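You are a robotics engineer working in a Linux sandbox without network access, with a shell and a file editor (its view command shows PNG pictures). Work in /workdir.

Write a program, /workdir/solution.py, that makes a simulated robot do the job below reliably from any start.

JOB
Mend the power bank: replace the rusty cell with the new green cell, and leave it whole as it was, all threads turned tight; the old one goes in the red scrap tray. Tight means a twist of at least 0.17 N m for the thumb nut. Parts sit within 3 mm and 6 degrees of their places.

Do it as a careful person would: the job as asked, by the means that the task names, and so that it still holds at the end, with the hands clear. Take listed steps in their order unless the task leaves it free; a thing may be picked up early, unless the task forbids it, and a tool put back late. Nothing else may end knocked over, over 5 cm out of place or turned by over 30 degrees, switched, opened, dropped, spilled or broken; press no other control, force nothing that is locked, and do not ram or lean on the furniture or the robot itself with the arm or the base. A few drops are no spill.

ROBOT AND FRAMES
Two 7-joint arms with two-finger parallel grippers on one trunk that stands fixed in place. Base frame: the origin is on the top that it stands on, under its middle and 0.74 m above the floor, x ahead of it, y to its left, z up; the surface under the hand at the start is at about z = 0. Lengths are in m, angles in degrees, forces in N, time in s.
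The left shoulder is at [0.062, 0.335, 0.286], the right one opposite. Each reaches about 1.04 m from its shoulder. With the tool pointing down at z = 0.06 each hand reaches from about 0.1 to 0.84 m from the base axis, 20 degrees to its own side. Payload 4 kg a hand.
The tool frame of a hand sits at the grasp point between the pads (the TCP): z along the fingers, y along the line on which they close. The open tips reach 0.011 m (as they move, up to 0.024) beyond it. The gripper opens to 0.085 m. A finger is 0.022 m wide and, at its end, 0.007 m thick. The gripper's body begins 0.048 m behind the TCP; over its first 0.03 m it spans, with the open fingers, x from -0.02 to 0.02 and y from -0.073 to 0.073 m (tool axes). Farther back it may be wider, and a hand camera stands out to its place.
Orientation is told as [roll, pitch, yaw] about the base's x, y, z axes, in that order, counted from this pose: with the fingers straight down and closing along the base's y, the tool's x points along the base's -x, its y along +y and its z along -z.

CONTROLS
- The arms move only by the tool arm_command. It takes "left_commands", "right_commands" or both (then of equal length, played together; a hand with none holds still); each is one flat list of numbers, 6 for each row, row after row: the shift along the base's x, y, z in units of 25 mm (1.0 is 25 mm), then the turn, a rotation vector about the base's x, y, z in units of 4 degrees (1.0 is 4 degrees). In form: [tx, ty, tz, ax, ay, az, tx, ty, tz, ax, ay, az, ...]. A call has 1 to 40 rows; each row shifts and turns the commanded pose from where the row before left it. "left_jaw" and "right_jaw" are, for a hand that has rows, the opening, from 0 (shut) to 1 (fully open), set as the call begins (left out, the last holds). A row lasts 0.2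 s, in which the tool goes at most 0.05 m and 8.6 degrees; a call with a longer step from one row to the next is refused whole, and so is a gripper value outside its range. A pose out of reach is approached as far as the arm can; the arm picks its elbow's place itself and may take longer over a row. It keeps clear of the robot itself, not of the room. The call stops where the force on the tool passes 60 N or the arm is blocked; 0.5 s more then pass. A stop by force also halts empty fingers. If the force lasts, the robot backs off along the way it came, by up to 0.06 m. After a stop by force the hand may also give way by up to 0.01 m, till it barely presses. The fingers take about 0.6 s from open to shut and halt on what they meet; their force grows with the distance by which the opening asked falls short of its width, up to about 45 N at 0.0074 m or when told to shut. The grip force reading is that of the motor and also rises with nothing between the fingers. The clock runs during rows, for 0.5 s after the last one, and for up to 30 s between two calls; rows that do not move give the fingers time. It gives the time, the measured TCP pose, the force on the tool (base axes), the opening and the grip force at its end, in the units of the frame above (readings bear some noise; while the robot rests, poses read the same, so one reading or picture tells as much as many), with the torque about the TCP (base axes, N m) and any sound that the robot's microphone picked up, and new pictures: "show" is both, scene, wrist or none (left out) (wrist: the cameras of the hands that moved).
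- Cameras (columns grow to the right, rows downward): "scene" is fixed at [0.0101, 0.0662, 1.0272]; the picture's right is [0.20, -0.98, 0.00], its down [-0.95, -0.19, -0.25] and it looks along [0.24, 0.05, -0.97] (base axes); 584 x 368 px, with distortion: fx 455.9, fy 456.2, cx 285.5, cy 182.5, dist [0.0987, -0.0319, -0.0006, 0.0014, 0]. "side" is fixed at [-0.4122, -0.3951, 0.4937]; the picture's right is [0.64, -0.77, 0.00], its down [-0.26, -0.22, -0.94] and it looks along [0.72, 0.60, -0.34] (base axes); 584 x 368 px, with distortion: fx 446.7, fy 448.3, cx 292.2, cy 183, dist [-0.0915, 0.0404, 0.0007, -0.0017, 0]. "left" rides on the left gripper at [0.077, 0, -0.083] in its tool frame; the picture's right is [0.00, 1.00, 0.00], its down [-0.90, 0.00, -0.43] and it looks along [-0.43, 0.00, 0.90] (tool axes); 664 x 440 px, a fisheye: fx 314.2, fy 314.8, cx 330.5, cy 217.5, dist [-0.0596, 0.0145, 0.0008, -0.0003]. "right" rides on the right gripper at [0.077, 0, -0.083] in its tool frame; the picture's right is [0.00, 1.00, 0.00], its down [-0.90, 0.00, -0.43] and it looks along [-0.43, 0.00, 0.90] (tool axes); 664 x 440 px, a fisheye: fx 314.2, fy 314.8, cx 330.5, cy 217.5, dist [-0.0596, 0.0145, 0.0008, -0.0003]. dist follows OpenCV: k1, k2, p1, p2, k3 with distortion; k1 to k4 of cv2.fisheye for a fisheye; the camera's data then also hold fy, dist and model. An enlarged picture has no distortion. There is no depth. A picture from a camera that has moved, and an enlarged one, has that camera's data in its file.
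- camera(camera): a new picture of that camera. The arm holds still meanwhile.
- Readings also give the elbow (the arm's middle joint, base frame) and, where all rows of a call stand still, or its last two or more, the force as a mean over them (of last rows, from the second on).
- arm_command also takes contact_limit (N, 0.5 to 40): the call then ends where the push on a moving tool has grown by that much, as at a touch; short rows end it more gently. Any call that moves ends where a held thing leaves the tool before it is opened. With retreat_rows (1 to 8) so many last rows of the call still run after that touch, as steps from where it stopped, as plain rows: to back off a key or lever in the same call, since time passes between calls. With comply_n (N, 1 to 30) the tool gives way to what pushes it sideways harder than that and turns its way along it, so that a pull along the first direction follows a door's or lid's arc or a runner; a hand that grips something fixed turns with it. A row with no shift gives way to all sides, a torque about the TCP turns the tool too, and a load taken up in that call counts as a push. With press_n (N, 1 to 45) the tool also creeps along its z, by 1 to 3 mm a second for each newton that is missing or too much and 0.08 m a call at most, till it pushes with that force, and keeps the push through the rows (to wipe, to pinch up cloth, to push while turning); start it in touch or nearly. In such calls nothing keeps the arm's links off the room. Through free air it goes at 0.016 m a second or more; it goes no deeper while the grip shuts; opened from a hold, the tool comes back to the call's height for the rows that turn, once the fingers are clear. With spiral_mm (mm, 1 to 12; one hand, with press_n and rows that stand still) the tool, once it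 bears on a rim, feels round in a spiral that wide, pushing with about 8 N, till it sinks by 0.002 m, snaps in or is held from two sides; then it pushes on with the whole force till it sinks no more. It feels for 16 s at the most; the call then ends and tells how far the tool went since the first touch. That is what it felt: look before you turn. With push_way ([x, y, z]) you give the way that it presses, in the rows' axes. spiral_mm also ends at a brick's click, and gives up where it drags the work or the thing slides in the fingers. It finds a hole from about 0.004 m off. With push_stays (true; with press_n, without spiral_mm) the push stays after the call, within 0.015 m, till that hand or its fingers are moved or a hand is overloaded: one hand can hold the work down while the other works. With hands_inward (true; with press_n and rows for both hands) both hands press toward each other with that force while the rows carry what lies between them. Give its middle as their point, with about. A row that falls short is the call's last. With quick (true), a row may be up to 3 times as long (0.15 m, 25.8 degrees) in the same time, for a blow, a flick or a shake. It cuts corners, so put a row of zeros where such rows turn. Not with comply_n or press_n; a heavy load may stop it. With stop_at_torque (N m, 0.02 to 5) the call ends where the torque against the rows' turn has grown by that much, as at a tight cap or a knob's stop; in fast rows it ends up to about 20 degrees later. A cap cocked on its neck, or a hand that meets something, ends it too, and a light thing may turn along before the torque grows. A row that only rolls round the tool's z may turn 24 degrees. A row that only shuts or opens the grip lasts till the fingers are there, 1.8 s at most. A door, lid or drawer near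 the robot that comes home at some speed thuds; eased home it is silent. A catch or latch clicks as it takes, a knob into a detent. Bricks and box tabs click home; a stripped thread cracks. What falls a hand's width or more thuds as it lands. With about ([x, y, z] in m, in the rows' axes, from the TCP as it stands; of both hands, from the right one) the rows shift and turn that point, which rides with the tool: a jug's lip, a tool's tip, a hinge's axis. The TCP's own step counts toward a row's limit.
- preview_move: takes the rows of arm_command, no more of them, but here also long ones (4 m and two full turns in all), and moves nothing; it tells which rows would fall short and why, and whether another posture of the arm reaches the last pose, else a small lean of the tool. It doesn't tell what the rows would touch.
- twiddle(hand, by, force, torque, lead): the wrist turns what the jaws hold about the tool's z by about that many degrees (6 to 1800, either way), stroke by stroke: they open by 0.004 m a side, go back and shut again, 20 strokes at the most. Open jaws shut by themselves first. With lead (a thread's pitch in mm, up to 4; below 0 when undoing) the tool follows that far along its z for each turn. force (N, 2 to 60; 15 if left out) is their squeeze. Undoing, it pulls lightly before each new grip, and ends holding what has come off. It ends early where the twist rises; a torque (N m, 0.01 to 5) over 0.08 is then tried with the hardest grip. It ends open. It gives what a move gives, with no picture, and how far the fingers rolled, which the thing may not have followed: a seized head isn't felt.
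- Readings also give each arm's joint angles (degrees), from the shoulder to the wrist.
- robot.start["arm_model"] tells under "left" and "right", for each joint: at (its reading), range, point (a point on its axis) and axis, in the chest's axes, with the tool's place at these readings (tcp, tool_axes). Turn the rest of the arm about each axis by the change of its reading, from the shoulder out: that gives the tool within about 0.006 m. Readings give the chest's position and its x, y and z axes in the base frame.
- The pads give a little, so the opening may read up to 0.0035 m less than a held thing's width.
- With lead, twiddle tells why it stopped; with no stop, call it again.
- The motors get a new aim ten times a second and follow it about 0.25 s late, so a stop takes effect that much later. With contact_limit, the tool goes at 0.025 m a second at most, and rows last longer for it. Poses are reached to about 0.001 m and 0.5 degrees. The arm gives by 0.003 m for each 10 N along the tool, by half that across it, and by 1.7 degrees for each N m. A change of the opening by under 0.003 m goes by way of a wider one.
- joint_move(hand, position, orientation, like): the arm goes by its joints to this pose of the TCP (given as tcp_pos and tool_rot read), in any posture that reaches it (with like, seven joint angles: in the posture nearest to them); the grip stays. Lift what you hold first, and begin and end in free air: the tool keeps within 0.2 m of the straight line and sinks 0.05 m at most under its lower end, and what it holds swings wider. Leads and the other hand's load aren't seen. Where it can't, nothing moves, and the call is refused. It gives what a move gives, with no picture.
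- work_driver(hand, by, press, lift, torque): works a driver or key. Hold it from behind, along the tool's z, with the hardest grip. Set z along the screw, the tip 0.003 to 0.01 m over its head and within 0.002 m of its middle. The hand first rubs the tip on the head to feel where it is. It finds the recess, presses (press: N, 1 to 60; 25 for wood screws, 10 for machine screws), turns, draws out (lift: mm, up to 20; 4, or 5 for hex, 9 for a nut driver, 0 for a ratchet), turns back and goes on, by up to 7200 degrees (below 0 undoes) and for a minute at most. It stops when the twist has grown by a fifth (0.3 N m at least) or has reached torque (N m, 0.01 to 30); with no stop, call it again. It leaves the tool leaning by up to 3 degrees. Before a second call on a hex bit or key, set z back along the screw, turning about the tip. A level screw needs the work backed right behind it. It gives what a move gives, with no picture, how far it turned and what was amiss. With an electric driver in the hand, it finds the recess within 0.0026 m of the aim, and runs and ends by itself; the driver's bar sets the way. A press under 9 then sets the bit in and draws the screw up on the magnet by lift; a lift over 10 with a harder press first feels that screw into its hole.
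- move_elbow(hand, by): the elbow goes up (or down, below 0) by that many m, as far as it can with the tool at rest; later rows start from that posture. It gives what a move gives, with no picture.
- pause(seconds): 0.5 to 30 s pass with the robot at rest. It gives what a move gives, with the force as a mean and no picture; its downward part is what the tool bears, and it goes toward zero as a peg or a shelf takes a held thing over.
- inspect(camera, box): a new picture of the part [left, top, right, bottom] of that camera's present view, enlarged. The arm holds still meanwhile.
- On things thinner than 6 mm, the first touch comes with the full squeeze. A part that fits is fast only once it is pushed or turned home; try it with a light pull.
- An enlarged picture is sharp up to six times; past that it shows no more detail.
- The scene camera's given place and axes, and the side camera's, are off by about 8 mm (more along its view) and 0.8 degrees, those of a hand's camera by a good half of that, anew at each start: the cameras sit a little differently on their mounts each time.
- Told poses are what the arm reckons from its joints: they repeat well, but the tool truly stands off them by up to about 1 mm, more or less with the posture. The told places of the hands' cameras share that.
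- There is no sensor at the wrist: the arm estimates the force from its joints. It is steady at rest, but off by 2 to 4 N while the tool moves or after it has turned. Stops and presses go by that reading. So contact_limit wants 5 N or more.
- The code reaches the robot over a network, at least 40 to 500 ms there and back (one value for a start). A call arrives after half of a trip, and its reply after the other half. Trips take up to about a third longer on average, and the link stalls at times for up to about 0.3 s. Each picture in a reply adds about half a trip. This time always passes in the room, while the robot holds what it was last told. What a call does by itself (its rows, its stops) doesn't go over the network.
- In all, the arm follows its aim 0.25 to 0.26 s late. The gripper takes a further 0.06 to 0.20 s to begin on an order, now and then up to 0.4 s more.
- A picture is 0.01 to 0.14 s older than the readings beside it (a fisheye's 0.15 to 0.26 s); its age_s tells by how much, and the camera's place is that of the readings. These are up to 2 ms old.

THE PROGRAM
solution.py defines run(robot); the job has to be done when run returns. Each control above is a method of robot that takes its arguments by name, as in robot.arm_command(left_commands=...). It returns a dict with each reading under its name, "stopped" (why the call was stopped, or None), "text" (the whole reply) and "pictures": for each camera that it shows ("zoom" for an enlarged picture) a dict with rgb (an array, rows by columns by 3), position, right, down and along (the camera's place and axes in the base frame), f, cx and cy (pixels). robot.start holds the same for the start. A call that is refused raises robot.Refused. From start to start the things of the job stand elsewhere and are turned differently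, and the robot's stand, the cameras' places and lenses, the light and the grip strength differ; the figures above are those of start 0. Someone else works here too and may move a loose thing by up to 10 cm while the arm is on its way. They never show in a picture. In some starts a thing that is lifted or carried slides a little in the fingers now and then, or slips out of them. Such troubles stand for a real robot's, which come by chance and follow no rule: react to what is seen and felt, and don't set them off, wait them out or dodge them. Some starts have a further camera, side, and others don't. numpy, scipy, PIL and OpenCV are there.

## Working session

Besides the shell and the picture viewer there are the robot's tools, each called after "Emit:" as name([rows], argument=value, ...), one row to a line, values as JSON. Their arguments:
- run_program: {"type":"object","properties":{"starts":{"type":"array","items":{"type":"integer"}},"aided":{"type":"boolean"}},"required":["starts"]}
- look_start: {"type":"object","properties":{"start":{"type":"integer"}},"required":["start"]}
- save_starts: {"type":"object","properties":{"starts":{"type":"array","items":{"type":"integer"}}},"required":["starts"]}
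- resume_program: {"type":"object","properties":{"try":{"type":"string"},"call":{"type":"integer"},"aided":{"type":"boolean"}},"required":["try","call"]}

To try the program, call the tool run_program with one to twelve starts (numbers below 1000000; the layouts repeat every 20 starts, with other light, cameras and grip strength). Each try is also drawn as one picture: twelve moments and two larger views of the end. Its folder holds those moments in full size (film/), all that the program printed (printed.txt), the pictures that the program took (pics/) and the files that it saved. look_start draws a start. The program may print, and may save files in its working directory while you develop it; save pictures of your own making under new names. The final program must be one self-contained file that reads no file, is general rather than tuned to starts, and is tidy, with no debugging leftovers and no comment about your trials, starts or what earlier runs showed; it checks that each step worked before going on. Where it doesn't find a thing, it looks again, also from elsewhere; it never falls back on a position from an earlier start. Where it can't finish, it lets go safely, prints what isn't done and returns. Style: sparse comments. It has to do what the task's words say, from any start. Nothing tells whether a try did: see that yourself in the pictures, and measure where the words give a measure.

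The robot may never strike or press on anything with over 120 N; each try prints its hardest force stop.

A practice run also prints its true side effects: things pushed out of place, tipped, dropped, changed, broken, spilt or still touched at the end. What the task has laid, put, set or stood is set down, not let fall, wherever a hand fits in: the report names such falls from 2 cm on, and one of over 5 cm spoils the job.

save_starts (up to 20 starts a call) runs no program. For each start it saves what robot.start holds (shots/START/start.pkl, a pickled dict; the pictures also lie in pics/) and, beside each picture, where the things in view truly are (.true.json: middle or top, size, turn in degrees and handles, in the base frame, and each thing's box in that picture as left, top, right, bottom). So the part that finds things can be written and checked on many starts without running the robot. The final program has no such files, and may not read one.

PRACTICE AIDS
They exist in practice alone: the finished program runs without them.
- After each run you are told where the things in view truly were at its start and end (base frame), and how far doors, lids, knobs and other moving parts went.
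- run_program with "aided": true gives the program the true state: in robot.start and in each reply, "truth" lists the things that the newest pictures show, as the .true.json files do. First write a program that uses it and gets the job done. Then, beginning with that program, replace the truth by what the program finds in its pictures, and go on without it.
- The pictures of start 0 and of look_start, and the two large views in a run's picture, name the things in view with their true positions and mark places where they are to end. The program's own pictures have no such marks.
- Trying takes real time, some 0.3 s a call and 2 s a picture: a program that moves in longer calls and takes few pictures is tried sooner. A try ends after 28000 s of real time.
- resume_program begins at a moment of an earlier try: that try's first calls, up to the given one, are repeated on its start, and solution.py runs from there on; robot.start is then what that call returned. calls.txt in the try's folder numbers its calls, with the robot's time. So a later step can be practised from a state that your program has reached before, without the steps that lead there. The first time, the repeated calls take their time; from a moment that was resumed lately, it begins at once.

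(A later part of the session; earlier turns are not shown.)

```bash
cd /workdir && wc -l src/*.py && ls runs | tail -20 && cat src/1_vision.py
```

```text
  296 src/1_vision.py
  185 src/2_things.py
  243 src/3_hand.py
  494 src/4_work.py
  314 src/5_job.py
 1532 total
024_start57
024_start58
024_start59
025_start57
026_start41
027_start55
028_start47
029_start57
030_start100
030_start101
030_start102
030_start103
030_start104
030_start105
030_start106
030_start107
030_start108
030_start109
030_start110
030_start111
"""Mend the power bank: open it, swap the rusty cell for the new one, close it again."""
from contextlib import suppress
from dataclasses import dataclass, field, replace
from functools import cached_property
from itertools import product

import cv2
import numpy as np
from numpy.linalg import inv, norm
from scipy import ndimage, optimize
from scipy.spatial.transform import Rotation


class Trouble(Exception):
    """A step did not work."""


class Shortfall(Trouble):
    """An arm did not get as far as it was told to."""


# ---------------------------------------------------------------- geometry

def pose(position=(0, 0, 0), axes=np.eye(3)):
    matrix = np.eye(4)
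    matrix[:3, :3], matrix[:3, 3] = axes, position
    return matrix


def spin(axis, degrees):
    return Rotation.from_euler(axis, degrees, degrees=True).as_matrix()


def apply(frame, points):
    return np.asarray(points) @ frame[:3, :3].T + frame[:3, 3]


def shifted(frame, x=0., y=0., z=0.):
    return pose((x, y, z)) @ frame


def nudged(frame, step):
    """The frame shifted by step[:3] and turned about its origin by step[3:] degrees."""
    turn = Rotation.from_rotvec(step[3:], degrees=True).as_matrix()
    return pose(frame[:3, 3] + step[:3], turn @ frame[:3, :3])


def difference(frame, start):
    """The step that nudges start into frame."""
    turn = Rotation.from_matrix(frame[:3, :3] @ start[:3, :3].T).as_rotvec(degrees=True)
    return np.r_[frame[:3, 3] - start[:3, 3], turn]


def wrap(degrees, period=360):
    return (degrees + period / 2) % period - period / 2


def bearing(vector):
    return np.degrees(np.arctan2(vector[1], vector[0]))


def tilt(frame):
    return np.degrees(np.arccos(np.clip(frame[2, 2], -1, 1)))


def apart(a, b):
    return norm(a[:2, 3] - b[:2, 3])


def box(xs, ys, zs):
    return np.array([(x, y, z) for x in xs for y in ys for z in zs])


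def block(length, width, height):
    return box(*[(-size / 2, size / 2) for size in (length, width, height)])


def lathe(*profile):
    """Corners of a round solid, from (radius, height) pairs."""
    angles = np.linspace(0, 2 * np.pi, 36, endpoint=False)
    return np.array([(r * np.cos(a), r * np.sin(a), z) for r, z in profile for a in angles])


def ramp(value, zero, one):
    return np.clip((value - zero) / (one - zero), 0, 1)


# ---------------------------------------------------------------- pictures

TABLE_TINT = np.exp([-.4, 0, -.3])

# Soft colour classes; r and b are log ratios to green, light is relative to the table.
COLOURS = {
    'table': lambda r, b, light: ramp(np.hypot(r + .4, b + .3), .15, .09),
    'yellow': lambda r, b, light: ramp(b, -.3, -.5) * ramp(r, -.15, 0) * ramp(r + b / 3, .25, .15),
    'blue': lambda r, b, light: ramp(b, .15, .3) * ramp(r, -.15, -.3),
    'red': lambda r, b, light: ramp(r, .35, .55) * ramp(b, -.7, -.5),
    'green': lambda r, b, light: ramp(r, -.6, -.8) * ramp(b, -.15, -.3),
    'rust': lambda r, b, light: ramp(r, .1, .3) * ramp(b + r / 4, -.1, -.25),
    'tarnished': lambda r, b, light: ramp(b - .15 * r, -.31, -.41) * ramp(r, .75, .55),
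    'white': lambda r, b, light: ramp(np.hypot(r, b), .35, .22) * ramp(light, .6, .85),
    'black': lambda r, b, light: ramp(np.hypot(r, b), .4, .25) * ramp(light, 1., .7) + ramp(light, .42, .3),
    'grey': lambda r, b, light: ramp(r, -.4, -.2),
    'bare': lambda r, b, light: ramp(b, -.7, -.35),
}


def finger_solids(opening):
    """Convex pieces that cover the gripper, in the tool frame."""
    inner = opening / 2 - .001
    pad = box((-.012, .012), (inner, inner + .0105), (-.016, .025))
    root = box((-.0145, .0145), (inner + .001, inner + .019), (-.03, .006))
    knuckle = box((-.021, .021), (.008, .064), (-.07, -.056))
    link = np.vstack([box((-.021, .021), (inner + .001, inner + .024), (-.03, -.012)), knuckle])
    palm = box((-.022, .022), (-.04, .04), (-.075, -.047))
    return [palm] + [piece * (1, side, 1) for piece in (pad, root, link) for side in (1, -1)]


@dataclass
class Eye:
    """What has been learnt about a hand camera."""
    table: np.ndarray = None
    mount: np.ndarray = field(default_factory=pose)
    calibrated: bool = False


class View:
    """A hand camera's picture, with the camera's pose and lens."""

    def __init__(self, picture, eye, tool, opening):
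        self.eye, self.tool = eye, tool
        axes = np.column_stack([picture[key] for key in ('right', 'down', 'along')])
        self.told = pose(picture['position'], Rotation.from_matrix(axes).as_matrix())
        self.focal = np.array([picture['f'], picture.get('fy', picture['f'])])
        self.centre = np.array([picture['cx'], picture['cy']])
        self.bend = picture['dist'] if picture.get('model') == 'fisheye' else None
        self.noise = 1 if self.bend is not None else 2
        self.rgb = cv2.GaussianBlur(picture['rgb'].astype(np.float32), (0, 0), .7)
        self.scores = {}
        self.clear = np.ones(self.rgb.shape[:2], np.uint8)
        if self.bend is not None:
            rim = self.clear.shape[1] // 2 - 10
            self.clear = cv2.circle(self.clear * 0, self.centre.astype(int), rim, 1, -1)
        for piece in finger_solids(opening):
            self.cover(piece, tool)
        if eye.table is None:
            eye.table = self.table_colour()

    @property
    def camera(self):
        return self.told @ self.eye.mount

    def pixels(self, local):
        """Pixels of points given in the camera's frame."""
        side = np.hypot(local[..., 0], local[..., 1]) + 1e-12
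        if self.bend is None:
            radius = side / np.maximum(local[..., 2], 1e-3)
        else:
            angle = np.minimum(np.arctan2(side, local[..., 2]), 1.4)
            radius = angle * np.polyval([*self.bend[::-1], 1], angle ** 2)
        return local[..., :2] * (radius / side)[..., None] * self.focal + self.centre

    def project(self, points):
        return self.pixels(apply(inv(self.camera), points))

    def on_plane(self, pixel, height):
        """The point at that height that a pixel of a whole picture shows."""
        flat = (pixel - self.centre) / self.focal
        angle = radius = norm(flat) + 1e-9
        for _ in range(8):
            angle = radius / np.polyval([*self.bend[::-1], 1], angle ** 2)
        ray = self.camera[:3, :3] @ [*flat / radius * np.sin(angle), np.cos(angle)]
        return self.camera[:3, 3] + ray * (height - self.camera[2, 3]) / min(ray[2], -1e-3)

    def outline(self, solid, frame):
        """Points round the silhouette of a convex solid, in the solid's own frame."""
        local = apply(inv(self.camera) @ frame, solid)
        flat = local[:, :2] / np.maximum(local[:, 2:], 1e-3)
        order = cv2.convexHull(flat.astype(np.float32), returnPoints=False).ravel()
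        order = np.r_[order, order[0]]
        run = np.r_[0, np.cumsum(norm(np.diff(self.pixels(local[order]), axis=0), axis=1))]
        stops = np.linspace(0, run[-1], int(np.clip(run[-1] / 3, 24, 160)), endpoint=False)
        return np.column_stack([np.interp(stops, run, column) for column in solid[order].T])

    def silhouette(self, solid, frame):
        return self.project(apply(frame, self.outline(solid, frame))).astype(np.float32)

    def cover(self, solid, frame):
        """Disregard the pixels that this solid takes up."""
        cv2.fillPoly(self.clear, [self.silhouette(solid, frame).round().astype(np.int32)], 0)

    def table_colour(self):
        seen = self.rgb[self.clear > 0]
        greenish = seen[(seen[:, 1] > 1.15 * seen[:, 0]) & (seen[:, 1] > 1.03 * seen[:, 2])]
        if len(greenish) < .05 * len(seen):
            raise Trouble('the table is not in view')
        return np.median(greenish / greenish[:, 1:2], axis=0) * np.median(greenish[:, 1])

    @cached_property
    def shades(self):
        level = self.rgb / self.eye.table * TABLE_TINT
        red, green, blue = np.log(level + .02).transpose(2, 0, 1)
        return red - green, blue - green, level.mean(axis=2) / TABLE_TINT.mean()

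    def score(self, colours):
        """How much each pixel looks like one of the named colours, from 0 to 1."""
        if colours not in self.scores:
            layers = [COLOURS[name](*self.shades) for name in colours.split()]
            self.scores[colours] = np.minimum(sum(layers), 1).astype(np.float32)
        return self.scores[colours]

    def share(self, colours, points):
        """The mean score at those of the points that are in plain view."""
        pixels = self.project(points)
        seen = sample(self.clear, pixels) > 0
        return sample(self.score(colours), pixels)[seen].mean() if seen.any() else np.nan

    def contrast(self, face):
        """How much the middle of a round face differs from the ring round it."""
        inner, outer = [np.log(sample(self.rgb, self.project(apply(face, lathe((radius, 0))))) + 3)
                        for radius in (.0014, .0063)]
        return np.percentile(norm(inner - np.median(outer, axis=0), axis=1), 65)

    def edges(self, solid, colours, frame, reach):
        """Seek the solid's colour edge within reach of its expected silhouette.

        Gives the outline points whose edge was found, the edge pixels, their normals,
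        and which points were in plain view."""
        points = self.outline(solid, frame)
        pixels = self.project(apply(frame, points))
        normals = (np.roll(pixels, -1, 0) - np.roll(pixels, 1, 0))[:, ::-1] * (1, -1)
        normals /= norm(normals, axis=1, keepdims=True) + 1e-9
        normals *= np.sign(np.sum(normals * (pixels - pixels.mean(0))))
        span = max(2., reach * self.focal[0] / norm(frame[:3, 3] - self.camera[:3, 3]))
        steps = np.arange(-np.ceil(span) - 4, np.ceil(span) + 4.1, .5)
        lines = pixels[:, None] + steps[:, None] * normals[:, None]
        clear = ndimage.minimum_filter1d(sample(self.clear, lines), 9, axis=1) > 0
        fall = ndimage.correlate1d(sample(self.score(colours), lines), [1] * 5 + [0] * 3 + [-1] * 5, axis=1) / 5
        fall = fall * clear * (abs(steps) <= span)
        best = np.argmax(fall - .2 * abs(steps) / span, axis=1)
        found = fall[np.arange(len(best)), best] > .4
        slope = np.sum(np.gradient(sample(self.rgb, lines), axis=1) ** 2, axis=2)
        offset = steps[best]
        for _ in range(3):
            weight = slope * np.exp(-(steps - offset[:, None]) ** 2 / 4.5) + 1e-9
            offset = weight @ steps / weight.sum(axis=1)
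        edge = pixels + offset[:, None] * normals
        return points[found], edge[found], normals[found], clear[:, len(steps) // 2] | found


def sample(image, pixels):
    pixels = np.atleast_2d(pixels).astype(np.float32)
    flat = pixels.reshape(-1, pixels.shape[-2], 2)
    values = cv2.remap(image, flat, None, cv2.INTER_LINEAR)
    return values.reshape(pixels.shape[:-1] + image.shape[2:])


def fit(views, marks, frames, spread, reach):
    """Fit parameters, with a Gaussian prior round zero, to the edges of marks (solid, colours).

    frames(parameters) gives the marks' pose for each view. Returns the parameters and,
    for each view, the share of the visible outline that the fit explains."""
    spread = np.asarray(spread, float)
    free = spread > 0
    values = np.zeros(free.sum() + 1)

    def parameters(values):
        full = np.zeros(len(spread))
        full[free] = values[:-1] * spread[free]
        return full

    def edges(view, frame, reach):
        return [np.concatenate(part) for part in zip(*(view.edges(*mark, frame, reach) for mark in marks))]

    def misses(values):
        """Distances to the edges, in units of their noise; the last value swells the whole outline."""
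        return [np.sum((view.project(apply(frame, points)) - edge) * normals, axis=1) / view.noise + values[-1] * .4
                for view, frame, (points, edge, normals, _) in zip(views, frames(parameters(values)), found)]

    def cost(values, slack):
        miss = np.concatenate(misses(values))
        return np.r_[miss / np.sqrt(1 + abs(miss) / slack), values]

    for share, slack in (1, 3), (.6, 2), (.3, 1), (0, .4), (0, .4):
        found = [edges(view, frame, max(reach * share, .0012)) for view, frame in zip(views, frames(parameters(values)))]
        if sum(len(points) for points, *_ in found) < 8:
            return parameters(values), np.zeros(len(views))
        values = optimize.least_squares(cost, values, args=(slack,), method='lm', xtol=1e-4, ftol=1e-4).x
    return parameters(values), np.array([np.sum(abs(miss) < 1.2) / max(visible.sum(), 12)
                                         for miss, (*_, visible) in zip(misses(values), found)])


def refine(views, marks, frame, spread, reach):
    """Fit the pose of something that stands still; gives the pose and the fit's quality."""
    step, quality = fit(views, marks, lambda step: [nudged(frame, step)] * len(views), spread, reach)
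    return nudged(frame, step), quality
```

```bash
cd /workdir && cat src/2_things.py src/3_hand.py
```

```text
# ---------------------------------------------------------------- the things of the job

STUD_OFFSET = .068
STUD_TOP = .108
CELL_PITCH = .0225
CASE_TOP = .052
CELL_TOP = .081
HOOD_TOP = .0985
BANK_TOP = .112
TRAY_FLOOR = .004
THREAD_PITCH_MM = .8
GAPE = .017

UPRIGHT, LYING = np.eye(3), spin('y', 90)


@dataclass(frozen=True, eq=False)
class Kind:
    solid: np.ndarray
    colours: str
    seat: float = 0.      # height of its middle in the bank
    rise: float = 0.      # height of the TCP over its middle when gripped
    pivot: float = 0.     # height over its middle of the point that a leaning hand aims at
    span: tuple = ()      # size of the part that is gripped
    spots: tuple = ()     # holes or buttons that tell which way round it lies
    round: bool = False
    foot: float = 0.      # how far it reaches below its solid

    @property
    def size(self):
        return norm(self.solid, axis=1).max()

    @property
    def marks(self):
        return [(self.solid, self.colours)]

    def width(self, grip):
        return norm(grip[:3, 1] * self.span)

    def opening(self, grip):
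        return self.width(grip) + GAPE


HOOD = Kind(block(.16, .044, .0465), 'yellow', seat=.07525, rise=.022, span=(.16, .044, .0465),
            spots=((STUD_OFFSET, 0, .02325), (-STUD_OFFSET, 0, .02325)))
BOARD = Kind(block(.148, .028, .002), 'blue', seat=.083, rise=.026, pivot=.006, span=(.03, .016, 0), foot=.001)
NUT = Kind(lathe((.0124, -.0065), (.0124, .0055), (.0114, .0065)), 'black', seat=.105, rise=.0195,
           span=(.0245, .0245, 0), spots=((0, 0, -.0065),), round=True)
CELL = Kind(lathe((.0092, -.0325), (.0092, .0305), (.0085, .0315)), 'green white', seat=.0485, rise=.034, pivot=.021,
            span=(.018, .018, 0), spots=((0, 0, .0315),), round=True)
RUSTY = replace(CELL, colours='tarnished', spots=())
TRAY = Kind(block(.119, .089, .024), 'red')
RING = lathe((.0079, 0))
HELD_CELL = [(lathe((.0091, -.0325), (.0091, -.005)), 'green'), (RING + (0, 0, .0315), 'grey')]
STUD = lathe((.0025, HOOD_TOP - STUD_TOP), (.0025, -.002), (.0015, 0))


@dataclass(eq=False)
class Thing:
    name: str
    kind: Kind
    pose: np.ndarray = None
    settled: bool = True  # known to rest squarely

    @property
    def corners(self):
        return apply(self.pose, self.kind.solid)

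    @property
    def top(self):
        return self.corners[:, 2].max()

    @property
    def bottom(self):
        return self.corners[:, 2].min()


@dataclass(order=True)
class Find:
    merit: float
    quality: float = field(compare=False)
    pose: np.ndarray = field(compare=False)
    square: bool = field(compare=False)  # rests squarely on the table


def resting_height(kind, axes=UPRIGHT):
    return kind.foot - (kind.solid @ axes[2]).min()


def facing_as(frame, earlier):
    """Of a thing's two like headings, the one nearer to that which it had earlier."""
    if earlier is not None and frame[:3, 0] @ earlier[:3, 0] < 0:
        return frame @ pose(axes=spin('z', 180))
    return frame


def blobs(view, colours):
    """Hulls of the patches of the first colour, alone and with the other colours that adjoin them."""
    main = colours.split()[0]
    for names in {main, colours}:
        mask = (view.score(names) > .5) * view.clear
        mask = cv2.morphologyEx(mask, cv2.MORPH_CLOSE, np.ones((5, 5), np.uint8))
        for contour in cv2.findContours(mask, cv2.RETR_EXTERNAL, cv2.CHAIN_APPROX_NONE)[0]:
            hull = cv2.convexHull(contour).astype(np.float32)
            if cv2.contourArea(hull) > 25 and sample(view.score(main), contour[:, 0]).mean() > .15:
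                yield hull


def middle(polygon):
    moments = cv2.moments(polygon)
    return np.array([moments['m10'], moments['m01']]) / moments['m00']


def sightings(view, kind, axes, height):
    """Yield (likeness, pose) for blobs that look like the kind, posed so at that height."""
    upright_and_round = kind.round and abs(axes[2, 2]) > .9
    for hull in blobs(view, kind.colours):
        area, spot = cv2.contourArea(hull), view.on_plane(middle(hull), height)
        if norm(spot[:2]) > .8 or spot[0] < -.03:
            continue
        matches = []
        for turn in [0] if upright_and_round else range(0, 180, 10):
            frame = pose(spot, spin('z', turn) @ axes)
            shape = cv2.convexHull(view.silhouette(kind.solid, frame))
            size = cv2.contourArea(shape)
            if not area / 4 < size < area * 4:
                break
            common = cv2.intersectConvexConvex(hull, shape)[0]
            matches.append((common / (area + size - common), frame, shape))
        if matches:
            overlap, frame, shape = max(matches, key=lambda match: match[0])
            around = middle(shape) + (shape[:, 0] - middle(shape)) * 1.5
            setting = sample(view.score('table red'), around).mean()
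            if overlap > .45 and (setting > .3 or height > .04):
                yield overlap + setting / 2, frame


# ---------------------------------------------------------------- the room

class Room:
    """Upper bounds for the height of what stands on the table, on a grid.

    A line of sight that ends on bare table shows that nothing stands in its way."""

    STEP = .01
    CORNER = np.array([-.15, -.75, 0])
    SHAPE = (95, 151, 46)
    TALLEST = .34

    def __init__(self):
        self.height = np.full(self.SHAPE[:2], self.TALLEST)
        self.points = np.moveaxis(np.indices(self.SHAPE), 0, -1) * self.STEP + self.CORNER

    def carve(self, view):
        patches, _ = ndimage.label((cv2.blur(view.score('table'), (5, 5)) > .8) * view.clear)
        bare = ((patches > 0) & (np.bincount(patches.ravel())[patches] > 4000)).astype(np.float32)
        for points in np.moveaxis(self.points[:, :, :int(self.TALLEST / self.STEP):2], 2, 0):
            level = points[0, 0, 2]
            open_to_view = sample(bare, view.project(points)) > .5
            self.height[open_to_view & (self.height > level)] = level

    def footprint(self, corners, margin):
        cells = (corners[:, 1::-1] - self.CORNER[1::-1]) / self.STEP
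        hull = (cv2.convexHull(cells.astype(np.float32)) * 16).astype(np.int32)
        inside = cv2.fillConvexPoly(np.zeros(self.SHAPE[:2], np.uint8), hull, 1, shift=4)
        return ndimage.distance_transform_edt(inside == 0, self.STEP) <= margin

    def cap(self, corners, margin, height):
        self.height[self.footprint(corners, margin) & (self.height > height)] = height

    def fill(self, corners, height):
        self.height[self.footprint(corners, 0) & (self.height < height)] = height

    def space(self, solids):
        """A function that gives points' distance to the nearest obstacle, these solids included."""
        height = self.height.copy()
        for corners in solids:
            inside = self.footprint(corners, 0)
            height[inside] = np.maximum(height[inside], corners[:, 2].max())
        filled = (self.points[..., 2] < height[..., None] + self.STEP / 2) & (height[..., None] > 0)
        distance = ndimage.distance_transform_edt(~filled, self.STEP)
        return lambda points: ndimage.map_coordinates(
            distance, np.moveaxis((points - self.CORNER) / self.STEP, -1, 0), order=1, mode='nearest')


# ---------------------------------------------------------------- the hands

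DOWN = np.diag([1., -1., -1.])
SAFE_HEIGHT = .39
FINGERTIPS = box((-.011, .011), (-.012, .012), [.0237])

# Balls (x, y, z, radius) that cover knuckles, wrist and cameras, in the tool frame.
BODY_BALLS = np.array([(0, .046, -.06, .025), (0, -.046, -.06, .025),
                       (0, 0, -.09, .04), (0, 0, -.14, .045), (0, 0, -.2, .05), (0, 0, -.26, .05),
                       (.075, 0, -.095, .032), (.06, .028, -.152, .022), (.06, -.028, -.152, .022)])


def downward(position, turn):
    """A tool pose with the fingers down and the camera on the side that turn points to."""
    return pose(position, spin('z', turn) @ DOWN)


def backed(tool, distance):
    return tool @ pose((0, 0, -distance))


def lean_of(tool):
    return 180 - tilt(tool)


def turn_of(tool):
    return bearing(tool[:3, 1]) + 90


def tips_above(tool, floor):
    """The pose raised as far as keeps the fingertips over that height."""
    return shifted(tool, z=max(floor - apply(tool, FINGERTIPS)[:, 2].min(), 0))


def steps_along(poses):
    return [difference(after, before) for before, after in zip(poses, poses[1:])]


def finger_balls(opening):
    half = opening / 2
    finger = np.array([(0, half + .003, .013, .011), (0, half + .006, -.006, .014), (0, half + .014, -.028, .018)])
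    return np.vstack([finger, finger * (1, -1, 1, 1)])


class Hand:
    def __init__(self, robot, side):
        self.robot, self.side = robot, side
        self.reading = robot.start
        model = robot.start['arm_model'][side]
        self.shoulder = np.add(model['point'][1], robot.start['chest position'])
        self.upper_arm, self.forearm, self.length = norm(np.diff([*model['point'][1::2], model['tcp']], axis=0), axis=1)
        self.sense = -np.sign(np.dot(model['axis'][6], model['tool_axes'][2]))
        self.eye = Eye()
        self.parked = False
        self.held_width = None
        self.mishaps = []

    def call(self, control, **arguments):
        self.reading = getattr(self.robot, control)(**arguments)
        if self.held_width and not self.holding:
            raise Trouble('the load slipped out of the fingers')
        return self.reading['stopped']

    def read(self, name):
        return self.reading[f'{self.side}_{name}']

    @property
    def tool(self):
        axes = Rotation.from_euler('xyz', self.read('tool_rot'), degrees=True).as_matrix()
        return pose(self.read('tcp_pos'), axes @ spin('z', 180) @ DOWN)

    @property
    def opening(self):
        return self.read('grip_width')

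    @property
    def holding(self):
        return self.held_width and self.opening > self.held_width - .006

    def wrist(self, tool):
        return tool[:3, 3] - self.length * tool[:3, 2] - self.shoulder

    def twist(self, tool):
        """About the angle that the last joint takes at that pose."""
        return wrap(turn_of(tool) - bearing(self.wrist(tool)))

    @property
    def winding(self):
        """The present twist, counted on past a half turn."""
        joint = self.sense * self.read('joint angles')[6]
        return joint + wrap(self.twist(self.tool) - joint)

    def bend(self, tool):
        """About the angle between forearm and fingers at that pose, with the elbow up."""
        wrist = self.wrist(tool)
        cosine = (self.forearm ** 2 + wrist @ wrist - self.upper_arm ** 2) / (2 * self.forearm * norm(wrist))
        slope = np.arcsin(wrist[2] / norm(wrist)) - np.arccos(np.clip(cosine, -1, 1))
        forearm = spin('z', bearing(wrist)) @ (np.cos(slope), 0, np.sin(slope))
        return np.degrees(np.arccos(np.clip(forearm @ tool[:3, 2], -1, 1)))

    def reaches(self, tool):
        wrist = self.wrist(tool)
        return .262 < norm(wrist) < .715 and norm(wrist[:2]) > .17 and self.bend(tool) < 110

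    def raised(self, tool, height):
        """The pose at that height at least, moved to or from the shoulder as far as the arm's reach asks."""
        tool = shifted(tool, z=max(height - tool[2, 3], 0))
        outward = spin('z', bearing(self.wrist(tool)))[:, 0]
        options = (shifted(tool, *outward * step * .005) for step in sorted(range(-50, 51), key=abs))
        return next(filter(self.reaches, options), tool)

    def way_up(self, tool, height):
        """The turning points of the way to that height: straight up as far as the arm reaches, then aslant."""
        top = self.raised(tool, height)
        if apart(top, tool) < .015:
            return [top]
        rises = (shifted(tool, z=rise) for rise in np.arange(height - tool[2, 3], 0, -.01))
        return [next(filter(self.reaches, rises), tool), top]

    def mishaps_near(self, tool):
        return sum(np.exp(-(norm(difference(tool, bad)[3:]) / 15) ** 2) for bad in self.mishaps if apart(tool, bad) < .08)

    def gets_to(self, tool):
        """Whether the arm can come down to that pose without meeting the rest of the robot."""
        hover = backed(tool, .07)
        way = self.route(self.raised(hover, .15), .05, self.raised(self.tool, .15))
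        return 'fall short' not in self.robot.preview_move(**self.commands(steps_along(
            [self.tool, *way[::2], hover, tool])))['text']

    def look(self):
        picture = self.robot.camera(camera=self.side)['pictures'][self.side]
        return View(picture, self.eye, self.tool, self.opening)

    def zoom(self, view, point, radius):
        half = max(radius * view.focal[0] / norm(point - view.camera[:3, 3]), 56)
        centre = np.clip(view.project(point), half, np.array(view.clear.shape[::-1]) - half)
        window = [int(value) for value in (*(centre - half), *(centre + half))]
        picture = self.robot.inspect(camera=self.side, box=window)['pictures']['zoom']
        return View(picture, self.eye, self.tool, self.opening)

    def commands(self, steps):
        return {f'{self.side}_commands': (np.array(steps) / [.025, .025, .025, 4, 4, 4]).ravel().tolist()}

    def send(self, steps, **options):
        """Play steps (shift in m, turn in degrees); gives why the arm stopped, if it did."""
        for first in range(0, len(steps), 40):
            if self.call('arm_command', **self.commands(steps[first:first + 40]), **options):
                break
        return self.reading['stopped']

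    def jaws(self, opening):
        self.held_width = None
        self.send([np.zeros(6)] * 2, **{f'{self.side}_jaw': min(opening / .085, 1.)})

    def route(self, goal, pace, start=None):
        """Poses on the way to the goal; far ways bend round the shoulder."""
        start = self.tool if start is None else start
        ends = [end[:3, 3] - self.shoulder for end in (start, goal)]
        sweep = wrap(bearing(ends[1]) - bearing(ends[0]))
        turn = wrap(turn_of(goal) - turn_of(start))
        winding = self.winding + turn - sweep
        if abs(winding) > max(185, abs(self.winding) + 15):
            turn -= 360 * np.sign(winding)
        lean = Rotation.from_matrix(start[:3, :3].T @ spin('z', -turn) @ goal[:3, :3]).as_rotvec()
        shift = spin('z', -sweep) @ ends[1] - ends[0]
        length = norm(shift) + abs(np.radians(sweep)) * max(norm(end[:2]) for end in ends)
        count = int(np.ceil(max(length / pace, (abs(turn) + np.degrees(norm(lean))) / 8, 1)))
        return [pose(self.shoulder + spin('z', sweep * s) @ (ends[0] + shift * s),
                     spin('z', turn * s) @ start[:3, :3] @ Rotation.from_rotvec(lean * s).as_matrix())
                for s in np.linspace(0, 1, count + 1)]

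    def attempt(self, goal, pace, **options):
        return self.send(steps_along(self.route(goal, pace)) + [np.zeros(6)] * 2, **options)

    def error(self, goal):
        miss = difference(goal, self.tool)
        return norm(miss[:3]) + norm(miss[3:]) / 1000

    def move(self, goal, pace=.04, within=.004):
        """Move through free air; an arm that cannot get there comes back."""
        start = self.tool
        for attempt in range(3):
            if attempt == 2:
                self.call('move_elbow', hand=self.side, by=.3)
            if stopped := self.attempt(goal, pace):
                self.mishaps.append(goal)
                raise Trouble(f'the {self.side} arm stopped: {stopped}')
            if self.error(goal) < within:
                return
        self.mishaps.append(goal)
        self.attempt(start, pace)
        raise Shortfall(f'the {self.side} arm fell short')

    def align(self, goal):
        """Come to the goal finely; always from above, so that the joints' play lies one way."""
        self.move(goal, .02)
        hop, rest = np.array([0, 0, .004, 0, 0, 0]), np.zeros(6)
        for _ in range(3):
            miss = difference(goal, self.tool)
            if norm(miss[:2]) < .0004 and norm(miss[3:]) < .4:
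                return
            self.send([hop + miss * .7, rest, -hop, rest])

    def touch(self, goal, force, pace=.005):
        """Move until the goal is reached or the tool meets something; gives why it stopped."""
        return self.attempt(goal, pace, contact_limit=force)

    def lift(self, height, pace=.04):
        if height > self.tool[2, 3] + .002:
            for goal in self.way_up(self.tool, height):
                self.move(goal, pace, .008)

    def roll(self, degrees):
        """Turn about the fingers' axis, anticlockwise as seen from above."""
        count = int(np.ceil(abs(degrees) / 20))
        if stopped := self.send([np.r_[0, 0, 0, -self.tool[:3, 2] * degrees / count]] * count):
            raise Trouble(f'the {self.side} wrist stopped: {stopped}')

    def unwind(self):
        if abs(self.winding) > 200:
            self.lift(BANK_TOP + .035, .015)
            self.roll(-self.winding)

    def tuck(self, heading):
        """Swing high and close round the shoulder to that heading."""
        self.unwind()
        with suppress(Shortfall):
            self.lift(SAFE_HEIGHT)
        for angle in bearing(self.tool[:3, 3] - self.shoulder), heading:
            spot = self.shoulder + spin('z', angle) @ (.21, 0, .44 - self.shoulder[2])
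            self.move(downward(spot, angle), within=.03)

    def park(self):
        if not self.parked:
            self.tuck(100 * np.sign(self.shoulder[1]))
            self.parked = True

    def wake(self):
        if self.parked:
            self.tuck(-30 * np.sign(self.shoulder[1]))
            self.parked = False
```

```bash
cd /workdir && cat src/4_work.py | head -260
```

```text
# ---------------------------------------------------------------- seeing and getting about

TRUNK = [box((-.1, .082), (-.025, .025), (0, .12)), box((-.046, .046), (-.046, .046), (0, .07)),
         box((-.04, .02), (-.02, .02), (0, .44))]
SURVEY = [(.33, .18), (.36, 0), (.27, -.16)]
LOWEST_TRAVEL = .105


class Scout:
    """Looks for things, and moves a hand clear of them."""

    def __init__(self, robot):
        self.hands = [Hand(robot, 'right'), Hand(robot, 'left')]
        self.hand = None
        self.room = Room()
        self.bank = None
        self.surveys = 0
        self.hood, self.board = Thing('hood', HOOD), Thing('contact board', BOARD)
        self.nuts = [Thing('first thumb nut', NUT), Thing('second thumb nut', NUT)]
        self.cell, self.rusty, self.tray = Thing('new cell', CELL), Thing('rusty cell', RUSTY), Thing('tray', TRAY)
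        self.things = [self.hood, self.board, *self.nuts, self.cell, self.rusty, self.tray]
        self.load = self.hold = None

    def on_bank(self, frame):
        along, across, up = (inv(self.bank) @ frame)[:3, 3]
        return abs(along) < .085 and abs(across) < .045 and up > .04

    def space(self, *but):
        solids = TRUNK + [lathe((.068, 0), (.068, .36)) + hand.shoulder * (1, 1, 0) for hand in self.hands]
        if self.bank is not None:
            solids.append(apply(self.bank, box((-.08, .08), (-.022, .022), (0, BANK_TOP))))
        return self.room.space(solids + [thing.corners for thing in self.things
                                         if thing.pose is not None and thing not in (self.load, *but)])

    def clearances(self, space, tool, opening):
        """The room round the hand's body, its fingers and its load, in that order."""
        balls = np.vstack([BODY_BALLS, finger_balls(opening)])
        if self.load:
            corners = apply(self.hold, self.load.kind.solid)
            points = np.vstack([corners[::max(len(corners) // 12, 1)], self.hold[:3, 3]])
            points = np.vstack([points, (points + points[::-1]) / 2, (points + np.roll(points, 4, 0)) / 2])
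            balls = np.vstack([balls, np.c_[points, np.zeros(len(points))]])
        points = apply(tool, balls[:, :3])
        return np.minimum(space(points), np.where(balls[:, 3], np.inf, points[:, 2])) - balls[:, 3]

    def travel(self, goal):
        """Go to the goal, as low as the things on the way allow."""
        hand, space, crowding = self.hand, self.space(), {}
        hand.unwind()
        for height in np.arange(LOWEST_TRAVEL, SAFE_HEIGHT + .01, .01):
            route = hand.route(hand.raised(goal, height), .015, hand.raised(hand.tool, height))
            room = np.array([self.clearances(space, tool, hand.opening) for tool in route])
            wanted = np.minimum(np.minimum(room[0], room[-1]) - .003, .01)
            wanted[len(BODY_BALLS):] = .01
            crowding[height] = np.maximum(wanted - room, 0).sum()
            if not crowding[height]:
                break
        height, pace = min(crowding, key=crowding.get), .025 if self.load else .04
        hand.lift(height, pace)
        way_down = hand.way_up(goal, height)[::-1]
        for point in way_down + [goal] * (not np.allclose(way_down[-1], goal)):
            hand.move(point, pace)

    def look(self):
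        view = self.hand.look()
        self.room.carve(view)
        return view

    def ease(self, space, tool):
        """How well a pose suits the hand for a picture; all that are free and in reach count the same."""
        room = self.clearances(space, tool, self.hand.opening).min()
        return min(room, .01) - .02 * self.hand.mishaps_near(tool) - (not self.hand.reaches(tool))

    def look_from(self, tool):
        """Take a picture from that pose, or from the nearest one above it that is free and in reach."""
        space = self.space()
        options = [self.hand.raised(tool, height) for height in np.arange(LOWEST_TRAVEL - .03, SAFE_HEIGHT + .01, .02)]
        with suppress(Shortfall):
            self.travel(max(options, key=lambda option: self.ease(space, option) - norm(difference(option, tool)[:3]) / 4))
        return self.look()

    def look_down_on(self, spot, height, twists):
        """A picture from right over a spot, with the first of the wrist's twists that is in reach."""
        tools = [downward((*spot[:2], height), bearing(spot - self.hand.shoulder) + twist) @ pose((-.077, 0, 0))
                 for twist in twists]
        return self.look_from(next(filter(self.hand.reaches, tools), tools[0]))

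    def look_round(self, spot, height, radius):
        """Pictures of a spot from several sides."""
        outward = bearing(spot - self.hand.shoulder)
        return [self.look_down_on(spot + spin('z', outward + twist) @ (radius, 0, 0), height, (twist, twist / 2, 100, -100))
                for twist in (-110, 0, 110)]

    def survey(self):
        """Pictures of the whole work area, each time from other places."""
        self.hand.lift(min(SAFE_HEIGHT, self.hand.tool[2, 3] + .1))
        aside = spin('z', 137 * self.surveys) @ (.06 * (self.surveys > 0), 0, 0)
        self.surveys += 1
        side = np.sign(self.hand.shoulder[1])
        return [self.look_from(downward(aside + (x, y * side, SAFE_HEIGHT), 0)) for x, y in SURVEY]

    def use(self, hand):
        """Work with this hand from now on; the other one gets out of the way."""
        if hand is not self.hand:
            for other in self.hands:
                if other is not hand:
                    other.park()
            hand.wake()
            self.hand = hand
        if self.bank is not None and not hand.eye.calibrated:
            self.calibrate(self.survey(), self.hood.pose[2, 3])

    def calibrate(self, views, height):
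        """Find the hood at that height, and from pictures all round it how the camera sits on the hand."""
        hand, hood = self.hand, self.hood

        def adjust(views, reach):
            mount, start = hand.eye.mount, hood.pose
            step, quality = fit(
                views, HOOD.marks,
                lambda step: [view.camera @ inv(view.told @ nudged(mount, step[:6])) @ nudged(start, step[6:])
                              for view in views], (.007, .007, .008, .6, .6, .6, .015, .015, 0, 0, 0, 6), reach)
            hand.eye.mount, hood.pose = nudged(mount, step[:6]), nudged(start, step[6:])
            return quality

        if hood.pose is None or tilt(hood.pose) < 5:
            found = [item for view in views for item in sightings(view, HOOD, UPRIGHT, height)]
            if not found:
                raise Trouble('the hood is not to be seen')
            hood.pose = facing_as(max(found, key=lambda item: item[0])[1], hood.pose)
        hand.jaws(.085)
        adjust(views, .02)
        close = []
        for twist, rise in (-110, .17), (-100, .07), (-45, .09), (0, .07), (10, .17), (50, .09), (105, .07), (110, .17):
            turn = bearing(hood.pose[:3, 3] - hand.shoulder) + twist
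            along = .06 * np.cos(np.radians(turn - bearing(hood.pose[:, 0])))
            close.append(self.look_down_on(apply(hood.pose, (along, 0, 0)), hood.top + rise, [twist]))
            adjust(views + close, .025)
        if np.median(adjust(close, .004)) < .55:
            hand.eye.mount = pose()
            raise Trouble('the pictures of the hood do not agree')
        hand.eye.calibrated = True
        return views + close

    def measure(self, thing, views, frame, reach):
        """Fit the thing near that pose; gives its pose, whether it rests squarely, and the fit's quality."""
        kind = thing.kind
        turn = 0 if kind.round and abs(frame[2, 2]) > .9 else 6
        square, fair = refine(views, kind.marks, frame, (reach, reach, .0007, 0, 0, turn), reach)
        if fair.mean() < .7:
            askew, better = refine(views, kind.marks, frame, (reach, reach, .006, 7, 7, turn), reach)
            if better.mean() > fair.mean() + .2:
                return askew, False, better
        return square, True, fair

    def resting_places(self, thing):
        """The thing's axes, and the height of what it lies on, for each way in which it may have come to rest."""
        kind, levels = thing.kind, [0]
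        if thing.pose is not None and apart(thing.pose, self.bank) < .15 and kind in (HOOD, BOARD, NUT):
            top = CASE_TOP if kind is HOOD else HOOD_TOP if self.on_bank(self.hood.pose) else CELL_TOP
            levels += [top] if kind is NUT else [top, top + .013, top + .026]
        return product([UPRIGHT] if kind in (BOARD, TRAY) else [UPRIGHT, LYING], levels)

    def candidates(self, thing, views):
        """Yield what looks like the thing in the pictures."""
        lookalikes = [other.pose[:3, 3] for other in self.things if thing.kind.round and other is not thing
                      and other.pose is not None and other.kind not in (HOOD, TRAY)]
        for view, (axes, level) in product(views, self.resting_places(thing)):
            for likeness, frame in sightings(view, thing.kind, axes, level + resting_height(thing.kind, axes)):
                if level and not self.on_bank(frame):
                    continue
                frame, square, quality = self.measure(thing, views, frame, .01)
                quality = np.sort(quality)[-2:].mean()
                if quality > .5 and all(norm(frame[:3, 3] - other) > .012 for other in lookalikes):
                    far = 0 if thing.pose is None else apart(frame, thing.pose)
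                    yield Find(likeness + 2 * quality - 2 * far, quality, frame, square and not level)

    def search(self, thing, views=()):
        """Find a thing that is not where it was thought to be."""
        def nearby():
            return [] if thing.pose is None else self.look_round(thing.pose[:3, 3], .2, .06)

        found = []
        for take_pictures in (lambda: views), nearby, self.survey:
            found += self.candidates(thing, take_pictures())
            if found and max(found).quality > .7:
                break
        if not found:
            raise Trouble(f'the {thing.name} is not to be seen')
        thing.settled = max(found).square
        self.note(thing, facing_as(max(found).pose, thing.pose))
        if thing.kind.spots and (thing.kind is not CELL or tilt(thing.pose) > 45):
            ways = [thing.pose @ pose(axes=spin('x', roll)) for roll in range(0, 360, 180 if thing.kind.round else 90)]
            thing.pose = max(ways, key=lambda way: self.shows_spots(thing, way))

    def shows_spots(self, thing, frame):
        """How plainly the thing's spots are seen where that pose has them; zero where they would face the table."""
        kind, centre = thing.kind, frame[:3, 3]
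        outward = np.sign(kind.spots[0][2]) * frame[:3, 2]
        if outward[2] < -.5:
            return 0
        turn = bearing(outward) - bearing(centre - self.hand.shoulder)
        twists = sorted(range(-120, 121, 30), key=lambda twist: abs(wrap(twist - turn * (outward[2] < .9))))
        view = self.look_down_on(centre + .1 * outward, thing.top + .08, twists)
        if kind.round:
            view = self.hand.zoom(view, centre, kind.size * 1.3)
        frame, *_ = self.measure(thing, [view], frame, .003)
        return min(view.contrast(frame @ pose(spot)) for spot in kind.spots) - .4

    def note(self, thing, frame):
        thing.pose = frame
        if thing.bottom < .01:
            self.room.cap(thing.corners, .015, 0)

    def close_views(self, tool, top, aside):
        """Two pictures over a thing of that height, the last from right behind the tool pose."""
        hover, space = backed(tool, max(top + .06, LOWEST_TRAVEL) - tool[2, 3]), self.space()
        options = [hover @ pose(spin('z', turn) @ (-aside, 0, 0)) for turn in (0, 45, -45, 90, -90)]
        first = max(options, key=lambda tool: min(self.ease(space, tool), 0))
        return [self.look_from(first), self.look_from(hover)]

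    def lies_otherwise(self, thing, views):
        """Whether the pictures plainly show the thing near by, but shifted or turned over."""
        found = [find for find in self.candidates(thing, views) if apart(find.pose, thing.pose) < .06]
        if not found or max(found).quality < .7:
            return False
        return apart(max(found).pose, thing.pose) > .01 or abs(max(found).pose[:3, 2] @ thing.pose[:3, 2]) < .5

    def confirm(self, thing, views):
        """Measure the thing's pose; gives whether it was about where it was thought to be."""
        expected = thing.pose
        frame, square, quality = self.measure(thing, views, expected, .006)
        doubtful = thing.kind is NUT and quality.mean() < .75 and self.lies_otherwise(thing, views)
        if doubtful or quality.min() < .3 or quality.mean() < .45:
            self.search(thing, views)
            return False
        thing.settled &= square
        self.note(thing, frame)
        return apart(frame, expected) < .01

    def check_neighbours(self, thing):
        """A thing that has moved may have knocked those that lie near it."""
        for other in *self.nuts, self.cell:
            if other is not thing and other.bottom < .01 and apart(other.pose, thing.pose) < thing.kind.size + .06:
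                views = self.look_round(other.pose[:3, 3], .17, .04)
                if self.lies_otherwise(other, views):
                    self.search(other, views)

    def locate(self, thing, tool):
        return self.confirm(thing, self.close_views(tool, thing.top, .055 if thing.kind.round else .025))


# ---------------------------------------------------------------- taking and putting

def needs_new_grip(thing, grip):
    """All but a cell must be held in line to be fitted."""
    return thing.kind in (NUT, HOOD, BOARD) and (lean_of(grip) > 4 or not thing.kind.round and abs(grip[1, 1]) < .9)
```

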